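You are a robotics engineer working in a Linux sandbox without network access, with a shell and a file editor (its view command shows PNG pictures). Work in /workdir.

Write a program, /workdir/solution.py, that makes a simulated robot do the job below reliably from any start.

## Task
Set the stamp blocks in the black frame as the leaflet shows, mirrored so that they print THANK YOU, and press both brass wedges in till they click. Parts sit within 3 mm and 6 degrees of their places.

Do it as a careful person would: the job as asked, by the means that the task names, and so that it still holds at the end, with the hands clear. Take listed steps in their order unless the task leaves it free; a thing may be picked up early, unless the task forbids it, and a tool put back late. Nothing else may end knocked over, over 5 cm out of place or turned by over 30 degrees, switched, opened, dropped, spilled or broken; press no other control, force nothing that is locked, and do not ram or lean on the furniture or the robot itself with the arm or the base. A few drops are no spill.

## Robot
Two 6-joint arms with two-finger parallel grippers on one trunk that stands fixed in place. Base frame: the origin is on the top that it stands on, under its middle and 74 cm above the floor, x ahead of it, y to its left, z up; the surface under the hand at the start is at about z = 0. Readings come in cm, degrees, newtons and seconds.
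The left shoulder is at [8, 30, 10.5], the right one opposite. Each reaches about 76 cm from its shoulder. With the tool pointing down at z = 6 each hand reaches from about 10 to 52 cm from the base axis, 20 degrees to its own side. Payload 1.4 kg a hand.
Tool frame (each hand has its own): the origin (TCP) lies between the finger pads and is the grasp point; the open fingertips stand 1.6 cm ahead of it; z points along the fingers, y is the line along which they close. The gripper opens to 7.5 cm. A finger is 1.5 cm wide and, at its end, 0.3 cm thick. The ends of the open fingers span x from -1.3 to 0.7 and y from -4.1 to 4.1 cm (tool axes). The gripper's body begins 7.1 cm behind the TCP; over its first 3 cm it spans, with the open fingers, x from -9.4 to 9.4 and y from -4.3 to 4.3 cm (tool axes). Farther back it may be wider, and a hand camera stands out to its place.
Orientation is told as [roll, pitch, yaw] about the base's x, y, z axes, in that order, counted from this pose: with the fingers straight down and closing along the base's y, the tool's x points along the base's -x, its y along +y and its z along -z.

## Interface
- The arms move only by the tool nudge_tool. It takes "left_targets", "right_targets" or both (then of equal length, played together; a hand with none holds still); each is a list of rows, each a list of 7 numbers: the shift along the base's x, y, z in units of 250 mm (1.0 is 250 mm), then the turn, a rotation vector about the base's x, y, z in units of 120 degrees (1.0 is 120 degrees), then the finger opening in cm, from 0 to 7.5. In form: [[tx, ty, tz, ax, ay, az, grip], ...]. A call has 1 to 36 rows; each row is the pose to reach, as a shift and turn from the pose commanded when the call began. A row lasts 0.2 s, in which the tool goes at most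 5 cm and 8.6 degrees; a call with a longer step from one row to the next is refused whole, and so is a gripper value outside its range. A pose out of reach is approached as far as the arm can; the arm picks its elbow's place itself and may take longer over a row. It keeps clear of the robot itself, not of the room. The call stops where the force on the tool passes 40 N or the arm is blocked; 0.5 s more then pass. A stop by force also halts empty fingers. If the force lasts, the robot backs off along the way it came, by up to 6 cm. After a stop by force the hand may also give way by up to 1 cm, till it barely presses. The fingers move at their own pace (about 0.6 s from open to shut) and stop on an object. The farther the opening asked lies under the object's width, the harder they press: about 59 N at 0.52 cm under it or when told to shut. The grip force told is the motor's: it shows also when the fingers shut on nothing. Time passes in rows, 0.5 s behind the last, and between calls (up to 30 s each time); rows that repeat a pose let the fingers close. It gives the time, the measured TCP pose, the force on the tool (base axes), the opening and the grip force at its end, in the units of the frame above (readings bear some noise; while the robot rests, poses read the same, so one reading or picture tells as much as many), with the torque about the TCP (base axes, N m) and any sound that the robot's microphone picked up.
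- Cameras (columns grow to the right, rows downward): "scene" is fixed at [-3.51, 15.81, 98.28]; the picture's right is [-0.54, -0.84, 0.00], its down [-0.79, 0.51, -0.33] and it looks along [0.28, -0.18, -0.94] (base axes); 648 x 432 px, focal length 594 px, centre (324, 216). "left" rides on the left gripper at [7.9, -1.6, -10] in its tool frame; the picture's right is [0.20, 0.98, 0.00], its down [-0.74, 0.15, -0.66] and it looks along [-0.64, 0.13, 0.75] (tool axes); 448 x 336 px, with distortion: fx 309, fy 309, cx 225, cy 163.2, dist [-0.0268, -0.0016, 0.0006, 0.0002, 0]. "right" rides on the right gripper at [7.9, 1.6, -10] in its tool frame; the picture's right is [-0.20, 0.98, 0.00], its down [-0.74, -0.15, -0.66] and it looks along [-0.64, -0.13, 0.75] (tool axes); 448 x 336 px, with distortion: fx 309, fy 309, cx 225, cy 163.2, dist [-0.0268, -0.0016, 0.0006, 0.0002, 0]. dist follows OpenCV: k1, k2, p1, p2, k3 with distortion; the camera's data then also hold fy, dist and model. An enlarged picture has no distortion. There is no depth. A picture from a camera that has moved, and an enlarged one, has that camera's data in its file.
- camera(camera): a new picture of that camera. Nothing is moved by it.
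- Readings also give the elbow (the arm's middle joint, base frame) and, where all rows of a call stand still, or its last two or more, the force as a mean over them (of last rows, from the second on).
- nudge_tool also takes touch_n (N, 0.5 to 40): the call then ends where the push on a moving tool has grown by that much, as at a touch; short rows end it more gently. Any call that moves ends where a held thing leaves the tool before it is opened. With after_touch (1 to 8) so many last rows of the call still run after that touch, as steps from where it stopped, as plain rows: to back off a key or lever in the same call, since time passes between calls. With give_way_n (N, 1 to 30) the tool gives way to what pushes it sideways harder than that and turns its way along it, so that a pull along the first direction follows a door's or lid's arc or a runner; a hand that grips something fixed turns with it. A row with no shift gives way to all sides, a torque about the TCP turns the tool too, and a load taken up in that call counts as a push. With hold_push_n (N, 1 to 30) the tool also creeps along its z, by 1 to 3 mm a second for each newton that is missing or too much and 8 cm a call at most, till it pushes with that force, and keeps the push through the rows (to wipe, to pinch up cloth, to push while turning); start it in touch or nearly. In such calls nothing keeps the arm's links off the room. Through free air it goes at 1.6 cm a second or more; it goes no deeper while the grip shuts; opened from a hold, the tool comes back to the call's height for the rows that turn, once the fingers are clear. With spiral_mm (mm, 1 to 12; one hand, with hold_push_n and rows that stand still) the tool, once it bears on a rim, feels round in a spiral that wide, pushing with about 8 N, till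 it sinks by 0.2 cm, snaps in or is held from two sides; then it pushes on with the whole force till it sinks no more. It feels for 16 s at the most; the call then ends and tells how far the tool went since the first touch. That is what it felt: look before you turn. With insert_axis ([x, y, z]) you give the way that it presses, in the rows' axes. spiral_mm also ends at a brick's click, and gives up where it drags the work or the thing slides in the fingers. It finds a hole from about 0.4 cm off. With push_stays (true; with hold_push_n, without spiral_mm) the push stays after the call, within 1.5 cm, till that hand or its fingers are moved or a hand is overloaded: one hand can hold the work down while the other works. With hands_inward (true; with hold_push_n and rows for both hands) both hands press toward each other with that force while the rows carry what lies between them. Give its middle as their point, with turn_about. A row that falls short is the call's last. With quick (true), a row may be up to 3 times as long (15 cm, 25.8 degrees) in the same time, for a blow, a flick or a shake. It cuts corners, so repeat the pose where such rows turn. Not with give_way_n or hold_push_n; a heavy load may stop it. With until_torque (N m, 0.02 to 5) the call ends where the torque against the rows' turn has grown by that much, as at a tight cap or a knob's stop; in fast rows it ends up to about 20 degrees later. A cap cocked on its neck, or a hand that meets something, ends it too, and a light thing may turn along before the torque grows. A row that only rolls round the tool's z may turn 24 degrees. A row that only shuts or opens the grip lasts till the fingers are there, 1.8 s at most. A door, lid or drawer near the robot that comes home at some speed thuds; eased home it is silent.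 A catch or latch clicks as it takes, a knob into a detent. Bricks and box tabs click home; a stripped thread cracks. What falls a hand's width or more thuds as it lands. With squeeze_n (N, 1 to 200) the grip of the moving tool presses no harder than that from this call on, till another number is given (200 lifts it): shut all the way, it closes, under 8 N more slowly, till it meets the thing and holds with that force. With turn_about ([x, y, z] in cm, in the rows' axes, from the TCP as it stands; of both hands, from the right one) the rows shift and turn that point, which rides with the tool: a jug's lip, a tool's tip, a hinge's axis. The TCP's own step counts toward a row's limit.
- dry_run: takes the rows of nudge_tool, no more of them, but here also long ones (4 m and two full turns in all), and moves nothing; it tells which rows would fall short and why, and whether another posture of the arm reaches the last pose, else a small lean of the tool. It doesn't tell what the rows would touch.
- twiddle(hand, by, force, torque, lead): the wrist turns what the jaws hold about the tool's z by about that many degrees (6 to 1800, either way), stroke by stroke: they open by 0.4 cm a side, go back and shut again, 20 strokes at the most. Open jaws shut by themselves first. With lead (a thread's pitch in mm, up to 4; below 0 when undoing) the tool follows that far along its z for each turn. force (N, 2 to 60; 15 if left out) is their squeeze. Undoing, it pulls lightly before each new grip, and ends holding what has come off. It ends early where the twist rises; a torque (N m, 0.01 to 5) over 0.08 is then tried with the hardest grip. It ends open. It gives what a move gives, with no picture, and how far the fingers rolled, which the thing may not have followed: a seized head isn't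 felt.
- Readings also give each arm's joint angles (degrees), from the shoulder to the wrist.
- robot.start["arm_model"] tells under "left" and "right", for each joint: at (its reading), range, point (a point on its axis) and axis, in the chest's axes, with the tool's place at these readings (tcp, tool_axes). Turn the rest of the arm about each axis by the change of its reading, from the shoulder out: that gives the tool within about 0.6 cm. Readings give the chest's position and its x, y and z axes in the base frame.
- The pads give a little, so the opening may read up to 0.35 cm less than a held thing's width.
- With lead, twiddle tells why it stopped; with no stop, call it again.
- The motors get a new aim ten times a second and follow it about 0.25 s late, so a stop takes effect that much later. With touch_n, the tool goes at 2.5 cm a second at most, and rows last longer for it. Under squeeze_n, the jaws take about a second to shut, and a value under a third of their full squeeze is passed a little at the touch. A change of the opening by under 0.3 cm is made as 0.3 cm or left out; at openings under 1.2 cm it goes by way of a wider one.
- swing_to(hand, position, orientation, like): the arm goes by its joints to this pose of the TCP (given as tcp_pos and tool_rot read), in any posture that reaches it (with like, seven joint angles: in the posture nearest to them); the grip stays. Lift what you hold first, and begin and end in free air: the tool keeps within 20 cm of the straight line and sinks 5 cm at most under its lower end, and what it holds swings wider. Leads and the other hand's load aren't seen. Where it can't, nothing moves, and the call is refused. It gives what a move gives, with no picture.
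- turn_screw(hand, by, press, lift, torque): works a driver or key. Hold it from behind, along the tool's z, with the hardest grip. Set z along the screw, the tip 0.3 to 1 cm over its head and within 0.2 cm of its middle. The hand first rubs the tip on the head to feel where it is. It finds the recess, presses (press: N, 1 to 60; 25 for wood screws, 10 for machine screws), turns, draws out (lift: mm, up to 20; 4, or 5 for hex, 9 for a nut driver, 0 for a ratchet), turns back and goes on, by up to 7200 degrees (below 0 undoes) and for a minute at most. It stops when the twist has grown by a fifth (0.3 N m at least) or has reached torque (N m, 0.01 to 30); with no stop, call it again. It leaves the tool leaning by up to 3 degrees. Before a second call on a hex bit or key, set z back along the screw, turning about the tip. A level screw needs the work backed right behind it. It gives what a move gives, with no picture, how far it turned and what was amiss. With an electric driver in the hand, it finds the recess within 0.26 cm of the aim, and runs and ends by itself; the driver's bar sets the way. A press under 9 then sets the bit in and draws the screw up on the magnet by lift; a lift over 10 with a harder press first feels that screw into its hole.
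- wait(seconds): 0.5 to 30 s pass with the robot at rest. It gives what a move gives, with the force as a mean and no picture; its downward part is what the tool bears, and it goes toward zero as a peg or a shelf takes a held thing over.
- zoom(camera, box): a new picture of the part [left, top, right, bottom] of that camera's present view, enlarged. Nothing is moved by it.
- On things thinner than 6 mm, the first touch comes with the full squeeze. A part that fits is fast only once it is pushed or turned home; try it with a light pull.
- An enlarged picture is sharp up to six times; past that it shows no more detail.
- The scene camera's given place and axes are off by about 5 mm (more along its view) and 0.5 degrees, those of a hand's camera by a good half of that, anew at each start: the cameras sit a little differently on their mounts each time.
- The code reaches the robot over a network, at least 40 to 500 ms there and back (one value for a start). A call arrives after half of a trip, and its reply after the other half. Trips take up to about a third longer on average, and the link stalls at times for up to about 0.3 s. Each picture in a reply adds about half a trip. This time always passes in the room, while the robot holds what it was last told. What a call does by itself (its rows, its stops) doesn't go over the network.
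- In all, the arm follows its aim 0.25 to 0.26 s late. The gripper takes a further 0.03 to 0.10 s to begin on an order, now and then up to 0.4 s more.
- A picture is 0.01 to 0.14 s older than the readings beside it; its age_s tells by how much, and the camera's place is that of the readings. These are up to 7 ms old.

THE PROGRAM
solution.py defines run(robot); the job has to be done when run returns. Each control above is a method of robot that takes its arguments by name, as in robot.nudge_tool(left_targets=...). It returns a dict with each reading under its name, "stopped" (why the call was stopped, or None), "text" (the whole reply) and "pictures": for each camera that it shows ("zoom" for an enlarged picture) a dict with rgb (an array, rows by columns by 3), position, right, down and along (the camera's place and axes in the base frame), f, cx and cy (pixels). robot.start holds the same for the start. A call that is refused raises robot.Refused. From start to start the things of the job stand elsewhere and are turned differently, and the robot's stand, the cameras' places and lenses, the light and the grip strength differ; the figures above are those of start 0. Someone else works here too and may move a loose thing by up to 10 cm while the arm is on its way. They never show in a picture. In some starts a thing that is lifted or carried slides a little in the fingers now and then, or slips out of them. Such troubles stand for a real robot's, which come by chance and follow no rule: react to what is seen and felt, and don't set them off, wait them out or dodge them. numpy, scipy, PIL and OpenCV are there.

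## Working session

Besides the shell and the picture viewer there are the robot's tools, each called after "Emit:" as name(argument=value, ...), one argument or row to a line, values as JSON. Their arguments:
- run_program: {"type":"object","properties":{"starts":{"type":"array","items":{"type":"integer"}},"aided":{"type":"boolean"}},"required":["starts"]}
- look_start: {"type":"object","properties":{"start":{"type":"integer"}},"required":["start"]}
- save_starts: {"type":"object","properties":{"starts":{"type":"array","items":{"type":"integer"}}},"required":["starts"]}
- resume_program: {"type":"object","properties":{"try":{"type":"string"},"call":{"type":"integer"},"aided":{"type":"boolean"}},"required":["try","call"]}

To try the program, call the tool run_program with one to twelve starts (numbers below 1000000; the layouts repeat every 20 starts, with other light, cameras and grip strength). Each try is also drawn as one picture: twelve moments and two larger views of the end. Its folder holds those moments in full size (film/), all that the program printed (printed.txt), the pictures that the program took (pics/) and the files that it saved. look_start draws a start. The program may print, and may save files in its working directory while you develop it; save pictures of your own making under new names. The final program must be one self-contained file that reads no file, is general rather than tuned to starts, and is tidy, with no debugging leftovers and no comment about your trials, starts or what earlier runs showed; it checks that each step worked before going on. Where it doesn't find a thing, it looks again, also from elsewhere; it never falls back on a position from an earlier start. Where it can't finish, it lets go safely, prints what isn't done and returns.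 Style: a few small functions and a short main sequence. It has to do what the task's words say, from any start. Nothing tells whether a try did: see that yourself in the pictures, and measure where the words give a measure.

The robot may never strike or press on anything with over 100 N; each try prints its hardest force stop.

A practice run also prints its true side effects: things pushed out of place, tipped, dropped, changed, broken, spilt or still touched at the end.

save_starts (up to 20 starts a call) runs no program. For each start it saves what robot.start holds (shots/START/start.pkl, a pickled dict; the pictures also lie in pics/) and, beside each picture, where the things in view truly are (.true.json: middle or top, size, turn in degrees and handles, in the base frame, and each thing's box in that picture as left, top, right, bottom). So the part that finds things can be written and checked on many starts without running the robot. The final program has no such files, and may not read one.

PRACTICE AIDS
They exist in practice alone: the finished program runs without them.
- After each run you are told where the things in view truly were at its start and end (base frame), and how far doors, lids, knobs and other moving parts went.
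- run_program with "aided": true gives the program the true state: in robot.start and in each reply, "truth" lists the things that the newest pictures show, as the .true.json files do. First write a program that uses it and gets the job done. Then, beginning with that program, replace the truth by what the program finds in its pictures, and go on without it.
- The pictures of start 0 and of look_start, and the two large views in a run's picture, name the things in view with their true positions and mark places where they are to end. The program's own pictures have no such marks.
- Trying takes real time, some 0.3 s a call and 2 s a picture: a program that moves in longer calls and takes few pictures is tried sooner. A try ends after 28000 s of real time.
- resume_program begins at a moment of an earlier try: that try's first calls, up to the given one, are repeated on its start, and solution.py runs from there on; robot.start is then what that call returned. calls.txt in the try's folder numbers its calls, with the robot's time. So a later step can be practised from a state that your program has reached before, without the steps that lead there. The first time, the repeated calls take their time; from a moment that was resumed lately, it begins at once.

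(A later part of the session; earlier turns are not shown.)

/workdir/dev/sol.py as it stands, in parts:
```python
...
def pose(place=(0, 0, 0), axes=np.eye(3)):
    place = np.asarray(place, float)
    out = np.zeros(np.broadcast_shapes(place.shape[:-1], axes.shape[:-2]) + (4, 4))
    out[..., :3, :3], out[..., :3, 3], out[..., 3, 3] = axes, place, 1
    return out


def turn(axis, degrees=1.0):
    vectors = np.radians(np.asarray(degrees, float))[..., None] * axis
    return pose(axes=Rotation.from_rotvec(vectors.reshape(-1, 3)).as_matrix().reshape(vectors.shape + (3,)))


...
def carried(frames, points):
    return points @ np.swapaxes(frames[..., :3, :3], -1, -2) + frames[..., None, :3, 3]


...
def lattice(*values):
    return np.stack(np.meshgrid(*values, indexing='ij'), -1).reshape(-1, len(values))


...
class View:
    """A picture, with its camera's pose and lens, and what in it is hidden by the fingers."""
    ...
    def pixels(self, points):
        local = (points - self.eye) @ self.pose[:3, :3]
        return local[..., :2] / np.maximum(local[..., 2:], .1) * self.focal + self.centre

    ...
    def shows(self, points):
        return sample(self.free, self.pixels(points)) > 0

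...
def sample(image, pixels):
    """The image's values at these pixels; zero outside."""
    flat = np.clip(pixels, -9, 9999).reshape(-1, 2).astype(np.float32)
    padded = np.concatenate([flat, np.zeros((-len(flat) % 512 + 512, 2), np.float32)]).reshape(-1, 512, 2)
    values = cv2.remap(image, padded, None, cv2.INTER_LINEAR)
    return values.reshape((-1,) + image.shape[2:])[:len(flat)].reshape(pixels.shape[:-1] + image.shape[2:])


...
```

Emit:
run_program(
  starts=[6,11,12,13,14,15,16,17,18,19],
  aided=true,
)

```text
start 6: the program ran to its end; ended at 98 s after 74 calls; force stops 0; side effects: none; picture: runs/010_start6/film.png
truly, at the start (base frame, cm): letter block middle [37.4, -12.0, 1.3], turned -106.0 degrees; letter block middle [32.2, 10.4, 1.9], turned 139.0 degrees; letter block middle [30.3, -2.6, 1.9], turned -24.0 degrees; letter block middle [20.3, 18.4, 1.9], turned 122.0 degrees; letter block middle [15.7, 22.7, 1.9], turned -129.0 degrees; flower block middle [7.9, -18.2, 1.0], turned 97.0 degrees; letter block middle [27.0, 7.8, 1.9], turned -102.0 degrees; letter block middle [16.7, -10.0, 1.9], turned -51.0 degrees; letter block middle [21.5, -24.1, 1.9], turned 169.0 degrees; heart block middle [31.9, -26.6, 0.8], turned 135.0 degrees; brass wedge middle [11.4, 20.1, 1.3], turned -142.0 degrees; brass wedge middle [15.0, 11.7, 1.3], turned -45.0 degrees; leaflet middle [52.8, -2.9, 13.3], turned -98.0 degrees; craft mat middle [22.5, -1.0, 0.3], turned -90.0 degrees; stamp frame middle [21.0, -1.0, 1.7], turned -90.0 degrees
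truly, at the end (base frame, cm): letter block middle [37.4, -12.0, 1.3], turned -106.0 degrees; letter block middle [32.2, 10.4, 1.9], turned 139.0 degrees; letter block middle [30.3, -2.6, 1.9], turned -24.0 degrees; letter block middle [20.3, 18.4, 1.9], turned 122.0 degrees; letter block middle [15.7, 22.7, 1.9], turned -129.0 degrees; flower block middle [7.9, -18.2, 1.0], turned 97.0 degrees; letter block middle [27.0, 7.8, 1.9], turned -102.0 degrees; letter block middle [16.7, -10.0, 1.9], turned -51.0 degrees; letter block middle [21.5, -24.1, 1.9], turned 169.0 degrees; heart block middle [31.9, -26.6, 0.8], turned 135.0 degrees; brass wedge middle [11.4, 20.1, 1.3], turned -142.0 degrees; brass wedge middle [15.0, 11.7, 1.3], turned -45.0 degrees; stamp frame middle [21.0, -1.0, 1.7], turned -90.0 degrees; craft mat middle [22.5, -1.0, 0.3], turned -90.0 degrees; leaflet middle [52.8, -2.9, 13.3], turned -98.0 degrees
left over 41.0 unseen [] 15

start 11: the program ran to its end; ended at 73 s after 79 calls; force stops 0; side effects: none; picture: runs/010_start11/film.png
truly, at the start (base frame, cm): letter block middle [31.1, -27.8, 1.9], turned -116.0 degrees; letter block middle [34.0, -14.7, 1.9], turned 87.0 degrees; letter block middle [33.2, -22.0, 1.9], turned 125.0 degrees; letter block middle [18.5, -3.5, 1.9], turned -157.0 degrees; letter block middle [13.6, 11.0, 0.8], turned -108.0 degrees; flower block middle [22.1, -20.5, 1.9], turned 93.0 degrees; letter block middle [38.6, -12.2, 1.9], turned 142.0 degrees; letter block middle [13.5, -23.9, 1.0], turned 70.0 degrees; letter block middle [16.8, -29.3, 1.9], turned 110.0 degrees; heart block middle [27.3, -26.7, 1.9], turned -1.0 degrees; brass wedge middle [23.4, -27.1, 1.3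], turned 160.0 degrees; brass wedge middle [35.1, 13.4, 1.1], turned 90.0 degrees; craft mat middle [27.5, -11.0, 0.3], turned -90.0 degrees; stamp frame middle [26.0, -11.0, 1.7], turned -90.0 degrees; leaflet middle [56.7, -1.4, 13.3], turned -74.0 degrees
truly, at the end (base frame, cm): letter block middle [31.1, -27.8, 1.9], turned -116.0 degrees; letter block middle [34.0, -14.7, 1.9], turned 87.0 degrees; letter block middle [33.2, -22.0, 1.9], turned 125.0 degrees; letter block middle [18.5, -3.5, 1.9], turned -157.0 degrees; letter block middle [13.6, 11.0, 0.8], turned -108.0 degrees; flower block middle [22.1, -20.5, 1.9], turned 93.0 degrees; letter block middle [38.6, -12.2, 1.9], turned 142.0 degrees; letter block middle [13.5, -23.9, 1.0], turned 70.0 degrees; letter block middle [16.8, -29.3, 1.9], turned 110.0 degrees; heart block middle [27.3, -26.7, 1.9], turned -1.0 degrees; brass wedge middle [23.4, -27.1, 1.3], turned 160.0 degrees; brass wedge middle [35.1, 13.4, 1.1], turned 90.0 degrees; stamp frame middle [26.0, -11.0, 1.7], turned -90.0 degrees; craft mat middle [27.5, -11.0, 0.3], turned -90.0 degrees
left over 27.0 unseen [] 15

start 12: the program ran to its end; ended at 76 s after 75 calls; force stops 0; side effects: none; picture: runs/010_start12/film.png
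truly, at the start (base frame, cm): letter block middle [40.5, -19.0, 1.9], turned -41.0 degrees; letter block middle [46.8, 9.4, 1.0], turned 84.0 degrees; letter block middle [43.6, -2.3, 1.9], turned 101.0 degrees; letter block middle [24.2, 26.2, 0.8], turned 17.0 degrees; letter block middle [28.8, 21.3, 1.9], turned -166.0 degrees; flower block middle [41.7, -23.8, 1.9], turned 108.0 degrees; letter block middle [38.8, 0.6, 1.9], turned -146.0 degrees; letter block middle [22.5, -11.0, 1.9], turned 96.0 degrees; letter block middle [18.7, 13.1, 1.0], turned -88.0 degrees; heart block middle [31.1, -10.4, 1.9], turned 9.0 degrees; brass wedge middle [26.1, -16.7, 1.3], turned 84.0 degrees; brass wedge middle [29.7, 11.6, 1.3], turned -177.0 degrees; stamp frame middle [31.0, -1.0, 1.7], turned -90.0 degrees; craft mat middle [32.5, -1.0, 0.3], turned -90.0 degrees; leaflet middle [63.0, -5.7, 13.3], turned -100.0 degrees
truly, at the end (base frame, cm): letter block middle [40.5, -19.0, 1.9], turned -41.0 degrees; letter block middle [46.8, 9.4, 1.0], turned 84.0 degrees; letter block middle [43.6, -2.3, 1.9], turned 101.0 degrees; letter block middle [24.2, 26.2, 0.8], turned 17.0 degrees; letter block middle [28.8, 21.3, 1.9], turned -166.0 degrees; flower block middle [41.7, -23.8, 1.9], turned 108.0 degrees; letter block middle [38.8, 0.6, 1.9], turned -146.0 degrees; letter block middle [22.5, -11.0, 1.9], turned 96.0 degrees; letter block middle [18.7, 13.1, 1.0], turned -88.0 degrees; heart block middle [31.1, -10.4, 1.9], turned 9.0 degrees; brass wedge middle [26.1, -16.7, 1.3], turned 84.0 degrees; brass wedge middle [29.7, 11.6, 1.3], turned -177.0 degrees; stamp frame middle [31.0, -1.0, 1.7], turned -90.0 degrees; craft mat middle [32.5, -1.0, 0.3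], turned -90.0 degrees
left over 30.0 unseen [] 15

start 13: the program ran to its end; ended at 108 s after 81 calls; force stops 0; side effects: none; picture: runs/010_start13/film.png
truly, at the start (base frame, cm): letter block middle [40.6, 1.5, 1.9], turned 143.0 degrees; letter block middle [47.8, -15.2, 0.8], turned 84.0 degrees; letter block middle [35.3, -10.5, 1.9], turned 135.0 degrees; letter block middle [34.1, 8.3, 1.9], turned 32.0 degrees; letter block middle [39.1, 27.4, 1.3], turned 72.0 degrees; flower block middle [42.0, -24.9, 1.9], turned 137.0 degrees; letter block middle [46.7, 13.3, 1.3], turned -116.0 degrees; letter block middle [23.3, 11.8, 1.9], turned -10.0 degrees; letter block middle [31.6, -22.1, 1.9], turned -9.0 degrees; heart block middle [28.0, -15.3, 1.9], turned 81.0 degrees; brass wedge middle [29.4, 24.1, 0.9], turned 90.0 degrees; brass wedge middle [23.3, -10.1, 1.3], turned 69.0 degrees; stamp frame middle [31.0, -1.0, 1.7], turned -90.0 degrees; craft mat middle [32.5, -1.0, 0.3], turned -90.0 degrees; leaflet middle [59.6, -0.3, 13.3], turned -91.0 degrees
truly, at the end (base frame, cm): letter block middle [40.6, 1.5, 1.9], turned 143.0 degrees; letter block middle [47.8, -15.2, 0.8], turned 84.0 degrees; letter block middle [35.3, -10.5, 1.9], turned 135.0 degrees; letter block middle [34.1, 8.3, 1.9], turned 32.0 degrees; letter block middle [39.1, 27.4, 1.3], turned 72.0 degrees; flower block middle [42.0, -24.9, 1.9], turned 137.0 degrees; letter block middle [46.7, 13.3, 1.3], turned -116.0 degrees; letter block middle [23.3, 11.8, 1.9], turned -10.0 degrees; letter block middle [31.6, -22.1, 1.9], turned -9.0 degrees; heart block middle [28.0, -15.3, 1.9], turned 81.0 degrees; brass wedge middle [29.4,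 24.1, 0.9], turned 90.0 degrees; brass wedge middle [23.3, -10.1, 1.3], turned 69.0 degrees; stamp frame middle [31.0, -1.0, 1.7], turned -90.0 degrees; craft mat middle [32.5, -1.0, 0.3], turned -90.0 degrees
left over 30.0 unseen [] 15

start 14: the program ran to its end; ended at 90 s after 81 calls; force stops 0; side effects: none; picture: runs/010_start14/film.png
truly, at the start (base frame, cm): letter block middle [38.6, 10.1, 1.9], turned 140.0 degrees; letter block middle [40.4, 5.0, 1.6], turned -127.0 degrees; letter block middle [40.9, -7.7, 1.3], turned 174.0 degrees; letter block middle [24.8, 16.2, 1.9], turned -95.0 degrees; letter block middle [21.0, -18.9, 1.9], turned -113.0 degrees; flower block middle [17.4, 6.0, 1.9], turned 162.0 degrees; letter block middle [39.3, -13.5, 1.9], turned -116.0 degrees; letter block middle [16.2, -20.8, 1.9], turned 81.0 degrees; heart block middle [27.3, -17.7, 1.9], turned -79.0 degrees; brass wedge middle [24.3, 8.5, 1.3], turned 37.0 degrees; brass wedge middle [19.3, 17.2, 1.3], turned 16.0 degrees; craft mat middle [27.5, -6.0, 0.3], turned -90.0 degrees; stamp frame middle [26.0, -6.0, 1.7], turned -90.0 degrees; leaflet middle [55.1, -0.6, 13.3], turned -96.0 degrees
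truly, at the end (base frame, cm): letter block middle [38.6, 10.1, 1.9], turned 140.0 degrees; letter block middle [40.4, 5.0, 1.6], turned -127.0 degrees; letter block middle [40.9, -7.7, 1.3], turned 174.0 degrees; letter block middle [24.8, 16.2, 1.9], turned -95.0 degrees; flower block middle [17.4, 6.0, 1.9], turned 162.0 degrees; letter block middle [39.3, -13.5, 1.9], turned -116.0 degrees; letter block middle [30.8, -28.9, 1.9], turned -88.0 degrees; brass wedge middle [24.3, 8.5, 1.3], turned 37.0 degrees; brass wedge middle [19.3, 17.2, 1.3], turned 16.0 degrees; stamp frame middle [26.0, -6.0, 1.7], turned -90.0 degrees; craft mat middle [27.5, -6.0, 0.3], turned -90.0 degrees
left over 18.0 unseen [] 14

start 15: the program ran to its end; ended at 62 s after 66 calls; force stops 0; side effects: none; picture: runs/010_start15/film.png
truly, at the start (base frame, cm): letter block middle [36.3, -15.9, 1.9], turned 74.0 degrees; letter block middle [34.9, 5.8, 1.9], turned -143.0 degrees; letter block middle [45.5, -25.5, 1.3], turned -173.0 degrees; letter block middle [23.5, 5.9, 1.9], turned 130.0 degrees; letter block middle [21.6, -20.2, 1.9], turned -178.0 degrees; flower block middle [31.1, -18.2, 1.9], turned -92.0 degrees; letter block middle [40.2, 6.1, 1.9], turned -175.0 degrees; letter block middle [23.8, -9.9, 1.9], turned 33.0 degrees; letter block middle [44.9, -31.8, 0.8], turned -78.0 degrees; heart block middle [26.4, -22.4, 1.9], turned -20.0 degrees; brass wedge middle [28.6, 7.6, 1.3], turned -68.0 degrees; brass wedge middle [31.2, 16.3, 1.3], turned 133.0 degrees; stamp frame middle [31.0, -6.0, 1.7], turned -90.0 degrees; craft mat middle [32.5, -6.0, 0.3], turned -90.0 degrees; leaflet middle [61.8, -0.2, 13.3], turned -100.0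 degrees
truly, at the end (base frame, cm): letter block middle [36.3, -15.9, 1.9], turned 74.0 degrees; letter block middle [34.9, 5.8, 1.9], turned -143.0 degrees; letter block middle [45.5, -25.5, 1.3], turned -173.0 degrees; letter block middle [23.5, 5.9, 1.9], turned 130.0 degrees; letter block middle [21.6, -20.2, 1.9], turned -178.0 degrees; flower block middle [31.1, -18.2, 1.9], turned -92.0 degrees; letter block middle [40.2, 6.1, 1.9], turned -175.0 degrees; letter block middle [23.8, -9.9, 1.9], turned 33.0 degrees; letter block middle [44.9, -31.8, 0.8], turned -78.0 degrees; heart block middle [26.4, -22.4, 1.9], turned -20.0 degrees; brass wedge middle [28.6, 7.6, 1.3], turned -68.0 degrees; brass wedge middle [31.2, 16.3, 1.3], turned 133.0 degrees; stamp frame middle [31.0, -6.0, 1.7], turned -90.0 degrees; craft mat middle [32.5, -6.0, 0.3], turned -90.0 degrees
left over 33.0 unseen [] 15

start 16: the program ran to its end; ended at 69 s after 73 calls; force stops 0; side effects: none; picture: runs/010_start16/film.png
truly, at the start (base frame, cm): letter block middle [40.6, -10.5, 1.9], turned 28.0 degrees; letter block middle [43.8, -3.5, 1.9], turned -32.0 degrees; letter block middle [36.3, 18.3, 1.9], turned 93.0 degrees; letter block middle [27.5, 35.1, 1.0], turned 24.0 degrees; letter block middle [18.4, 30.3, 1.0], turned 82.0 degrees; flower block middle [28.3, -7.4, 1.9], turned -33.0 degrees; letter block middle [42.5, 15.2, 1.9], turned 48.0 degrees; letter block middle [31.2, 22.3, 1.9], turned -74.0 degrees; letter block middle [18.3, -6.8, 0.8], turned -157.0 degrees; heart block middle [32.8, -13.6, 1.9], turned -107.0 degrees; brass wedge middle [20.0, -0.8, 1.1], turned -175.0 degrees; brass wedge middle [24.2, 24.0,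 1.3], turned 88.0 degrees; stamp frame middle [31.0, 9.0, 1.7], turned -90.0 degrees; craft mat middle [32.5, 9.0, 0.3], turned -90.0 degrees; leaflet middle [61.6, 9.0, 13.3], turned -91.0 degrees
truly, at the end (base frame, cm): letter block middle [40.6, -10.5, 1.9], turned 28.0 degrees; letter block middle [43.8, -3.5, 1.9], turned -32.0 degrees; letter block middle [36.3, 18.3, 1.9], turned 93.0 degrees; letter block middle [27.5, 35.1, 1.0], turned 24.0 degrees; letter block middle [18.4, 30.3, 1.0], turned 82.0 degrees; flower block middle [28.3, -7.4, 1.9], turned -33.0 degrees; letter block middle [42.5, 15.2, 1.9], turned 48.0 degrees; letter block middle [31.2, 22.3, 1.9], turned -74.0 degrees; letter block middle [18.3, -6.8, 0.8], turned -157.0 degrees; brass wedge middle [20.0, -0.8, 1.1], turned -175.0 degrees; brass wedge middle [24.2, 24.0, 1.3], turned 88.0 degrees; stamp frame middle [31.0, 9.0, 1.7], turned -90.0 degrees; craft mat middle [32.5, 9.0, 0.3], turned -90.0 degrees
left over 28.0 unseen [] 15

start 17: the program ran to its end; ended at 68 s after 65 calls; force stops 0; side effects: none; picture: runs/010_start17/film.png
truly, at the start (base frame, cm): letter block middle [39.3, -6.9, 1.9], turned -173.0 degrees; letter block middle [42.4, -22.6, 1.9], turned 109.0 degrees; letter block middle [31.0, 20.5, 1.9], turned -152.0 degrees; flower block middle [33.1, -24.6, 1.9], turned 21.0 degrees; letter block middle [39.1, 17.3, 1.9], turned -177.0 degrees; letter block middle [22.9, -11.6, 1.9], turned -83.0 degrees; letter block middle [23.5, -18.9, 1.9], turned -29.0 degrees; heart block middle [28.0, -18.6, 1.9], turned 30.0 degrees; brass wedge middle [24.3, 22.3, 1.3], turned 20.0 degrees; brass wedge middle [33.7, -11.7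, 1.3], turned -42.0 degrees; stamp frame middle [31.0, -1.0, 1.7], turned -90.0 degrees; craft mat middle [32.5, -1.0, 0.3], turned -90.0 degrees; leaflet middle [59.3, 3.5, 13.3], turned -87.0 degrees
truly, at the end (base frame, cm): letter block middle [39.3, -6.9, 1.9], turned -173.0 degrees; letter block middle [35.3, 10.7, 1.9], turned -120.0 degrees; letter block middle [42.4, -22.6, 1.9], turned 109.0 degrees; letter block middle [31.0, 20.5, 1.9], turned -152.0 degrees; flower block middle [33.1, -24.6, 1.9], turned 21.0 degrees; letter block middle [39.1, 17.3, 1.9], turned -177.0 degrees; letter block middle [22.9, -11.6, 1.9], turned -83.0 degrees; letter block middle [23.5, -18.9, 1.9], turned -29.0 degrees; heart block middle [28.0, -18.6, 1.9], turned 30.0 degrees; brass wedge middle [24.3, 22.3, 1.3], turned 20.0 degrees; brass wedge middle [33.7, -11.7, 1.3], turned -42.0 degrees; stamp frame middle [31.0, -1.0, 1.7], turned -90.0 degrees; craft mat middle [32.5, -1.0, 0.3], turned -90.0 degrees
left over 38.0 unseen [] 14

start 18: the program ran to its end; ended at 106 s after 80 calls; force stops 0; side effects: none; picture: runs/010_start18/film.png
truly, at the start (base frame, cm): letter block middle [32.8, -7.8, 1.9], turned 162.0 degrees; letter block middle [28.6, 7.6, 1.9], turned 159.0 degrees; letter block middle [31.1, 15.2, 1.9], turned 114.0 degrees; letter block middle [18.2, 16.7, 1.9], turned -112.0 degrees; letter block middle [16.9, 11.8, 1.9], turned 19.0 degrees; flower block middle [18.3, -9.5, 1.9], turned -86.0 degrees; letter block middle [37.1, -3.1, 1.3], turned -142.0 degrees; letter block middle [23.7, 18.0, 1.9], turned 97.0 degrees; letter block middle [15.0, -11.2, 1.9], turned 173.0 degrees; brass wedge middle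 [20.1, -18.7, 1.3], turned -81.0 degrees; brass wedge middle [10.6, 9.9, 1.3], turned -145.0 degrees; leaflet middle [52.0, 2.5, 13.3], turned -96.0 degrees; craft mat middle [22.5, -1.0, 0.3], turned -90.0 degrees; stamp frame middle [21.0, -1.0, 1.7], turned -90.0 degrees
truly, at the end (base frame, cm): letter block middle [32.8, -7.8, 1.9], turned 162.0 degrees; letter block middle [28.6, 7.6, 1.9], turned 159.0 degrees; letter block middle [31.1, 15.2, 1.9], turned 114.0 degrees; letter block middle [18.2, 16.7, 1.9], turned -112.0 degrees; letter block middle [16.9, 11.8, 1.9], turned 19.0 degrees; flower block middle [18.3, -9.5, 1.9], turned -86.0 degrees; letter block middle [37.1, -3.1, 1.3], turned -142.0 degrees; letter block middle [23.7, 18.0, 1.9], turned 97.0 degrees; letter block middle [15.0, -11.2, 1.9], turned 173.0 degrees; heart block middle [33.2, -24.7, 1.9], turned 2.0 degrees; brass wedge middle [20.1, -18.7, 1.3], turned -81.0 degrees; brass wedge middle [10.6, 9.9, 1.3], turned -145.0 degrees; stamp frame middle [21.0, -1.0, 1.7], turned -90.0 degrees; craft mat middle [22.5, -1.0, 0.3], turned -90.0 degrees
left over 47.0 unseen [] 15

start 19: the program ran to its end; ended at 105 s after 77 calls; force stops 0; side effects: none; picture: runs/010_start19/film.png
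truly, at the start (base frame, cm): letter block middle [33.6, 13.3, 1.9], turned -79.0 degrees; letter block middle [34.0, -4.0, 1.9], turned 89.0 degrees; letter block middle [35.7, 9.0, 1.9], turned -165.0 degrees; letter block middle [26.0, 15.9, 1.9], turned -16.0 degrees; letter block middle [28.9, 8.3, 1.9], turned 33.0 degrees; flower block middle [25.4, -18.8, 1.9], turned 73.0 degrees; letter block middle [35.9, 17.0, 1.9], turned -75.0 degrees; letter block middle [18.6, -9.8, 1.9], turned 168.0 degrees; heart block middle [21.3, -14.9, 1.9], turned -32.0 degrees; brass wedge middle [15.1, -17.4, 1.1], turned 180.0 degrees; brass wedge middle [27.3, 21.9, 1.3], turned 143.0 degrees; leaflet middle [53.1, 0.3, 13.3], turned -85.0 degrees; craft mat middle [27.5, -1.0, 0.3], turned -90.0 degrees; stamp frame middle [26.0, -1.0, 1.7], turned -90.0 degrees
truly, at the end (base frame, cm): letter block middle [33.6, 13.3, 1.9], turned -79.0 degrees; letter block middle [34.0, -4.0, 1.9], turned 89.0 degrees; letter block middle [35.7, 9.0, 1.9], turned -165.0 degrees; letter block middle [26.0, 15.9, 1.9], turned -16.0 degrees; letter block middle [28.9, 8.3, 1.9], turned 33.0 degrees; letter block middle [35.9, 17.0, 1.9], turned -75.0 degrees; letter block middle [18.6, -9.8, 1.9], turned 168.0 degrees; letter block middle [29.3, -24.3, 1.9], turned 19.0 degrees; brass wedge middle [15.1, -17.4, 1.1], turned 180.0 degrees; brass wedge middle [27.3, 21.9, 1.3], turned 143.0 degrees; stamp frame middle [26.0, -1.0, 1.7], turned -90.0 degrees; craft mat middle [27.5, -1.0, 0.3], turned -90.0 degrees
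left over 28.0 unseen [] 14
```

```bash
cd /workdir; cat > dev/ds.py <<'E'
import sys,pickle,glob,os,time; sys.path.insert(0,'/workdir/dev')
from sol import *
from PIL import Image
np.set_printoptions(precision=2,suppress=True,linewidth=200)
def mk(e):
    v=View(dict(rgb=e['rgb'],f=e['f'],cx=e['c'][0],cy=e['c'][1],position=e['pose'][:3,3],right=e['pose'][:3,0],down=e['pose'][:3,1],along=e['pose'][:3,2])); v.free=e['free']; return v
def load(st):
    f=[f for f in sorted(glob.glob(f'/workdir/runs/0[01][089]_start{st}/log.pkl'))][-1]
    return pickle.load(open(f,'rb'))
def show(ims,cols,name='m',scale=1):
    h=max(i.shape[0] for i in ims); w=max(i.shape[1] for i in ims)
    W=np.zeros((h*((len(ims)+cols-1)//cols),w*cols,3),'u1')
    for k,i in enumerate(ims):
        if i.ndim==2: i=np.dstack([i]*3)
        W[k//cols*h:k//cols*h+i.shape[0],k%cols*w:k%cols*w+i.shape[1]]=i
    if scale!=1: W=cv2.resize(W,None,fx=scale,fy=scale,interpolation=cv2.INTER_AREA)
    Image.fromarray(W).save(f'/workdir/pics/{name}.png')
def isp(t): return 'block' in t['name'] or 'wedge' in t['name']
E
python3 - <<'E'
import sys; sys.path.insert(0,'/workdir/dev')
from ds import *
D=load(4); ims=[]
for e in D['log'][:12]:
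    im=e['rgb'].copy(); c,_=cv2.findContours(1-e['free'],cv2.RETR_LIST,cv2.CHAIN_APPROX_NONE); cv2.drawContours(im,c,-1,(255,0,0),1); ims.append(im)
show(ims,4)
print([t for t in D['truth'] if isp(t) and t['centre'][2]<1.8])
E
```

```text
[{'name': 'letter block', 'centre': [47.2, -13.0, 1.0], 'size': [1.6, 2.0, 2.6], 'yaw': 80.0, 'tilt': 90, 'foot_top_z': [0.0, 2.0]}, {'name': 'letter block', 'centre': [47.9, 4.0, 1.3], 'size': [1.6, 2.0, 2.6], 'yaw': -53.0, 'tilt': 0, 'foot_top_z': [0.0, 2.6]}, {'name': 'letter block', 'centre': [40.2, -32.2, 1.0], 'size': [1.6, 2.0, 2.6], 'yaw': 168.0, 'tilt': 90, 'foot_top_z': [0.0, 2.0]}, {'name': 'brass wedge', 'centre': [21.9, 8.3, 1.3], 'size': [1.3, 2.0, 2.3], 'yaw': -13.0, 'tilt': 90, 'foot_top_z': [0.6, 1.9]}, {'name': 'brass wedge', 'centre': [39.4, 19.2, 0.9], 'size': [1.3, 2.0, 2.3], 'yaw': 30.0, 'tilt': 90, 'foot_top_z': [0.0, 1.7]}]
```

View /workdir/pics/m.png

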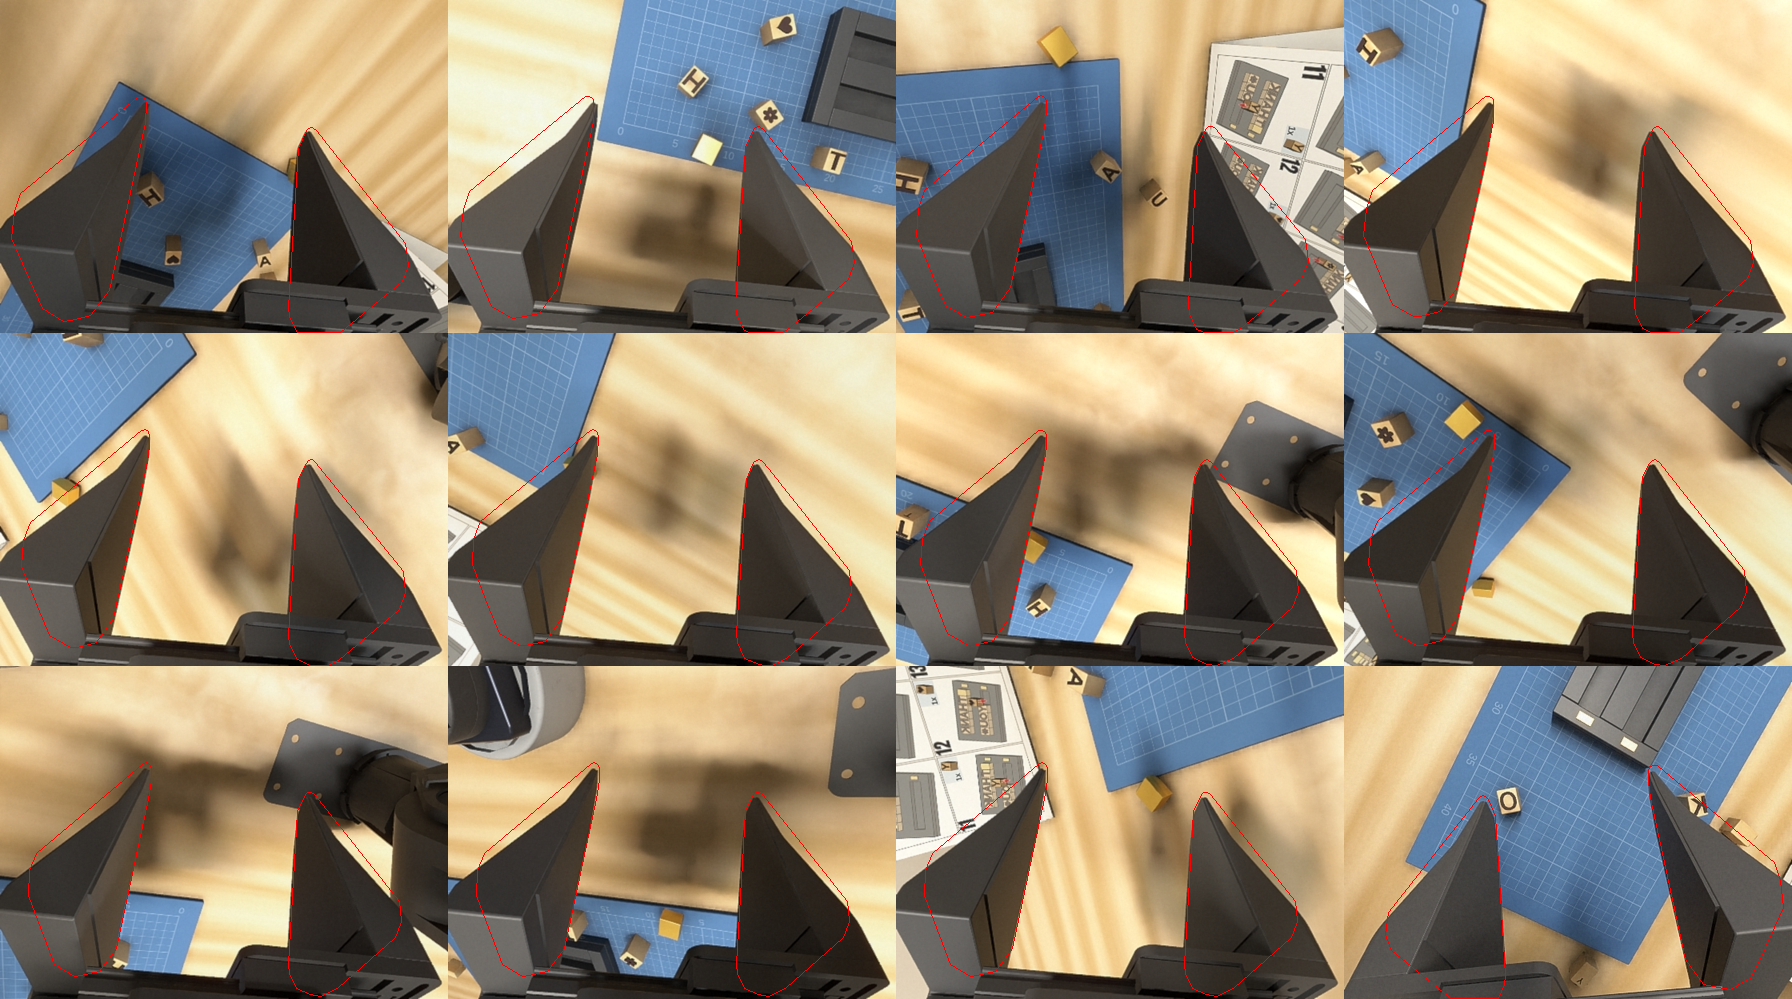

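```bash
cd /workdir; python3 - <<'E'
import sys; sys.path.insert(0,'/workdir/dev')
from ds import *
ims=[];wi=[]
for st in range(20):
    D=load(st); seen=set()
    for e in D['log']:
        for z in e['zooms']:
            t=D['truth'][z['i']]
            if z['i'] in seen: continue
            seen.add(z['i'])
            im=cv2.resize(z['rgb'][:,57:390],(230,230),interpolation=cv2.INTER_AREA); cv2.putText(im,f"{st}:{z['i']} t{t['tilt']}",(3,14),0,.5,(255,0,0),1)
            if 'block' in t['name'] and t['tilt']>0: ims.append(im)
            if 'wedge' in t['name']: wi.append(im)
print(len(ims),len(wi)); show(ims,8); show(wi,8,'m2')
E
```

```text
23 39
```

View /workdir/pics/m.png

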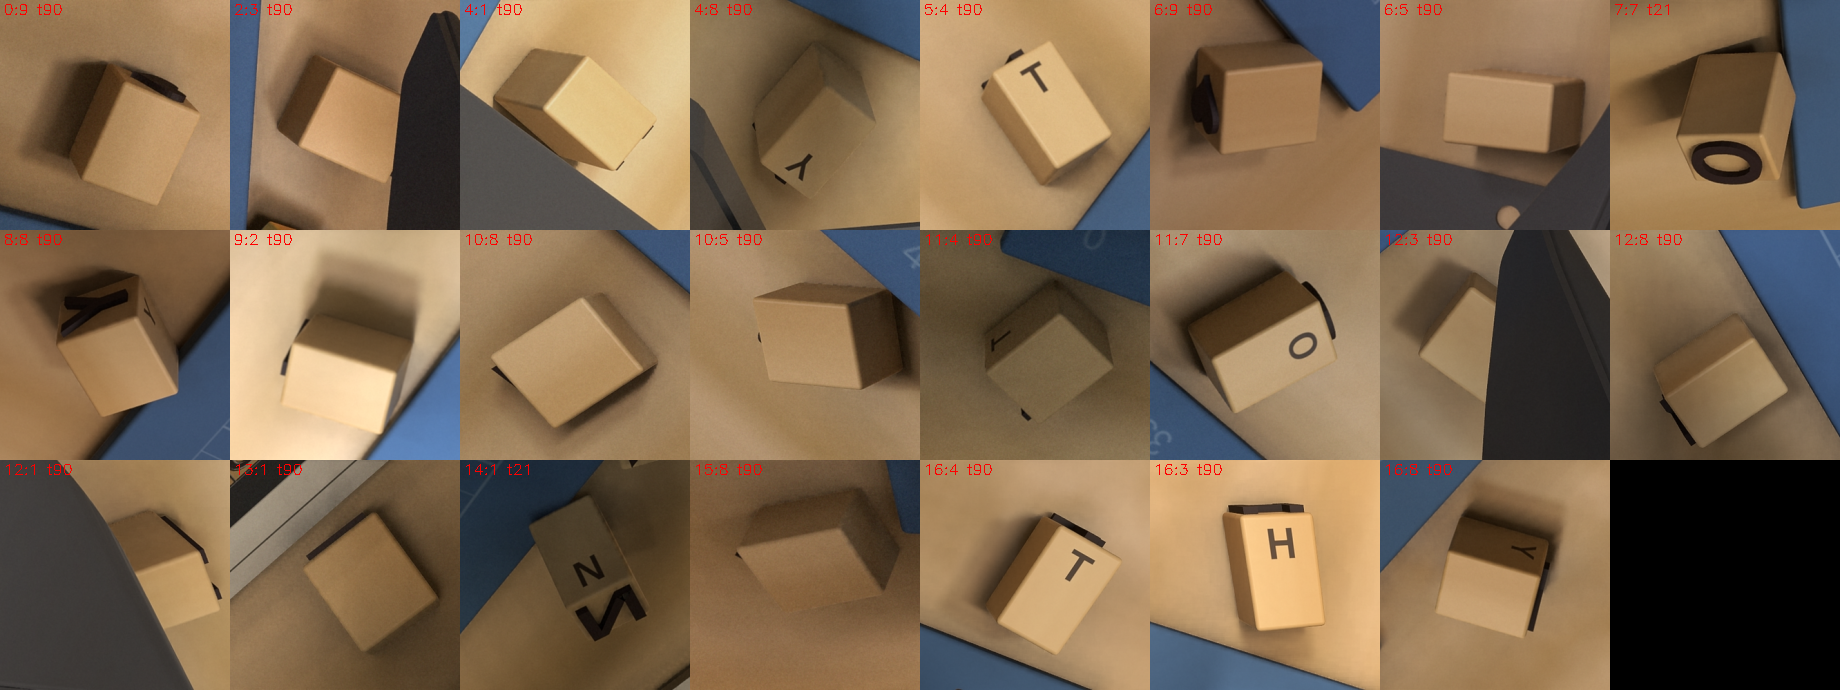

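View /workdir/pics/m2.png

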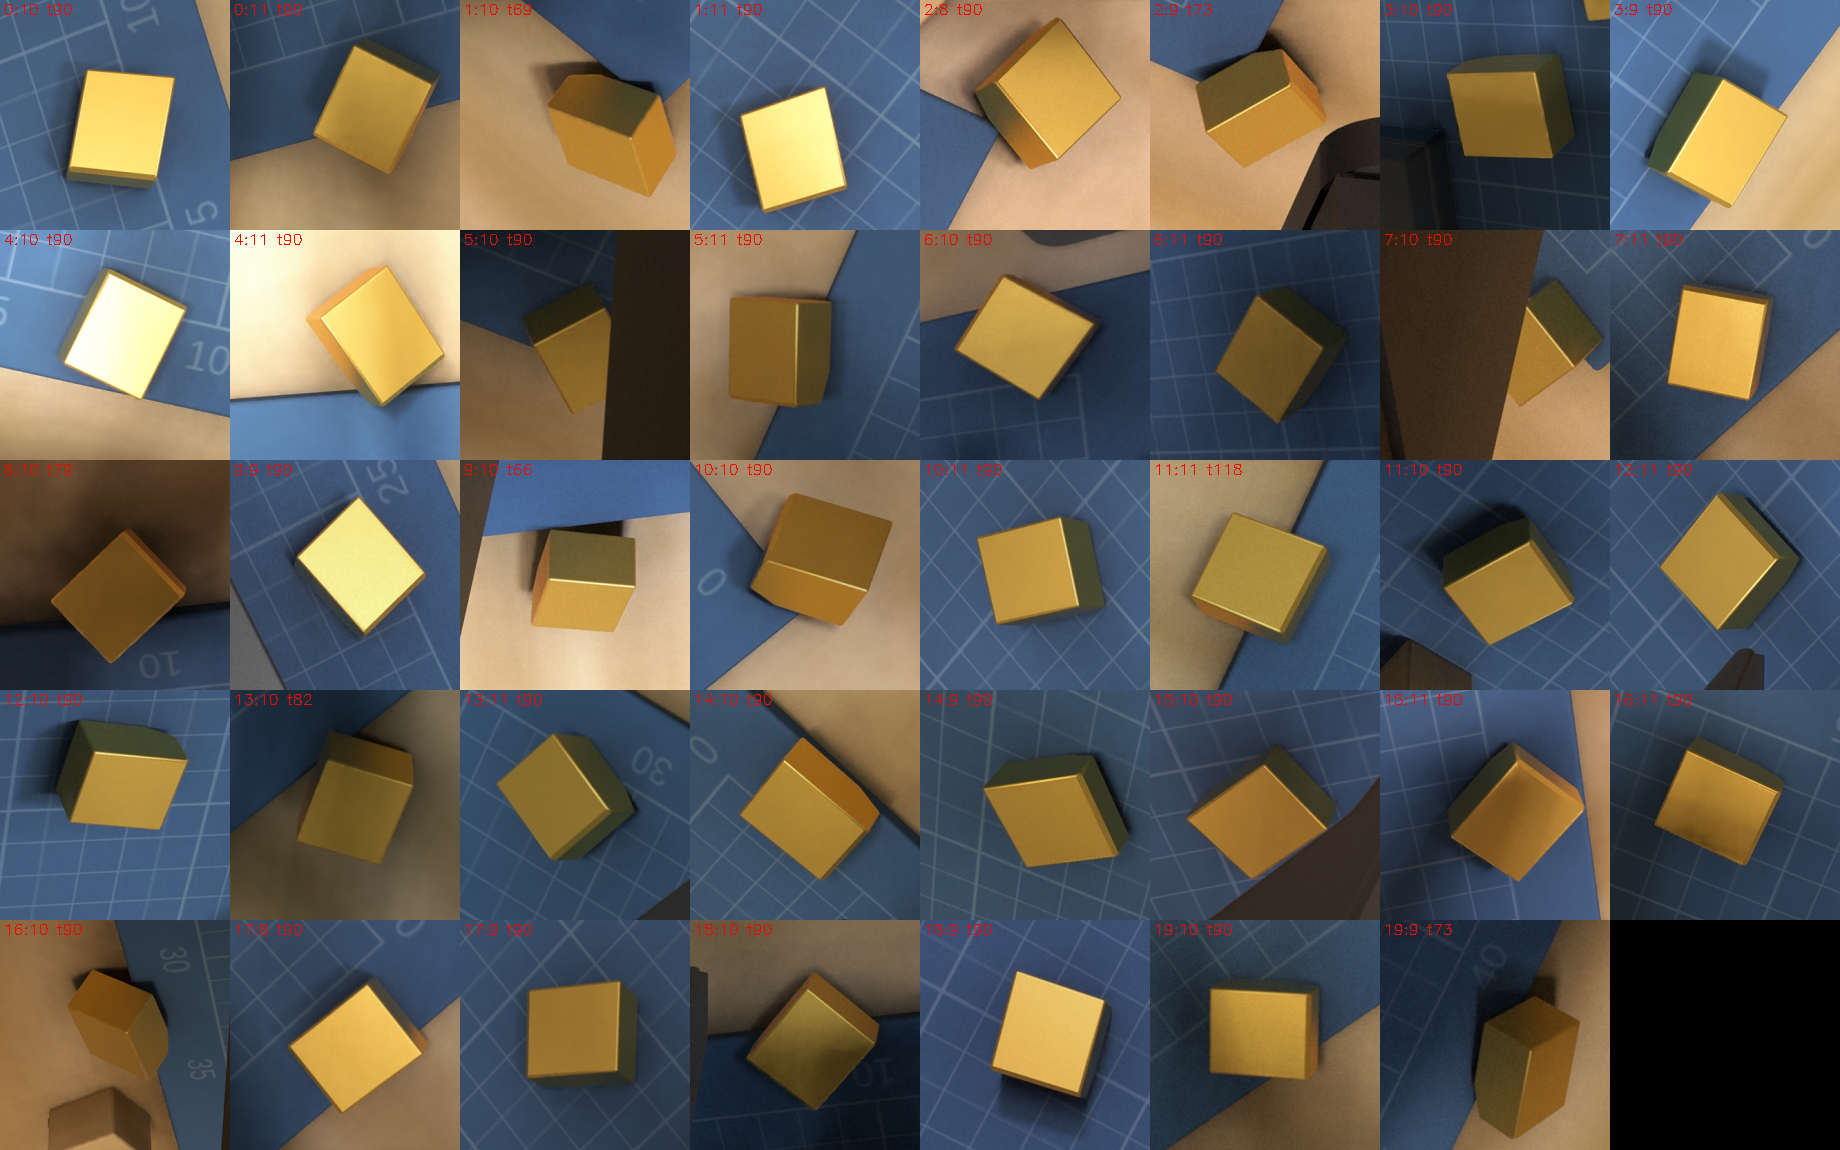

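```bash
cd /workdir; python3 - <<'E'
import sys; sys.path.insert(0,'/workdir/dev')
from ds import *
R={k:[] for k in ('table','leaf','frame','mat')}
for st in range(20):
    D=load(st); W=D['W']; T={t['name']:t for t in D['truth']}
    L=W@pose([*T['leaflet']['centre'][:2],0])@turn(Z,T['leaflet']['yaw'])@pose([0,-9.65,0])@turn(X,-34)
    P=dict(table=np.r_[carried(D['mat'],lattice(np.arange(-24,25,2),[-14,14],[-.6])),carried(D['mat'],lattice([-27,27,-30,30],np.arange(-2,12,2),[-.6]))],
      leaf=carried(L,lattice(np.arange(-19,20,1),[0],np.arange(1,12,1))),frame=carried(D['mat'],lattice(np.arange(-5,5,1),np.arange(-5,3,1),[2])),mat=carried(D['mat'],lattice(np.arange(-23,24,2),[-11,11,7],[0])))
    for e in D['log']:
        v=mk(e); v.free[270:]=0; sh=cv2.GaussianBlur(v.shade,(0,0),1.2)
        for k,p in P.items():
            s=v.shows(p)
            if s.sum()>12:
                c=sample(sh,v.pixels(p[s])); R[k].append(np.median(np.c_[c[:,0]-c[:,2],c[:,1]-c[:,2],c[:,0],c[:,2]],0))
for k in R: print(k,len(R[k])); print(np.percentile(R[k],[0,2,10,50,90,98,100],0).T)
E
```

```text
table 255
[[0.31 0.35 0.41 0.54 0.64 0.68 0.71]
 [0.19 0.22 0.25 0.33 0.39 0.41 0.46]
 [4.72 4.79 4.94 5.17 5.38 5.5  5.57]
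 [4.13 4.19 4.36 4.6  4.91 5.07 5.13]]
leaf 154
[[0.02 0.04 0.08 0.16 0.24 0.26 0.35]
 [0.01 0.02 0.03 0.08 0.14 0.15 0.16]
 [4.03 4.32 4.69 4.98 5.27 5.41 5.48]
 [3.68 4.07 4.41 4.78 5.1  5.3  5.37]]
frame 112
[[-0.07 -0.05 -0.01  0.05  0.14  0.17  0.18]
 [-0.05 -0.04 -0.03  0.02  0.08  0.09  0.1 ]
 [ 3.54  3.73  3.98  4.29  4.67  4.95  4.98]
 [ 3.49  3.62  3.94  4.25  4.59  4.89  4.93]]
mat 212
[[-0.63 -0.62 -0.58 -0.5  -0.43 -0.39 -0.38]
 [-0.33 -0.32 -0.3  -0.25 -0.2  -0.19 -0.17]
 [ 3.72  3.88  4.1   4.32  4.49  4.65  4.7 ]
 [ 4.06  4.34  4.58  4.8   4.99  5.17  5.24]]
```

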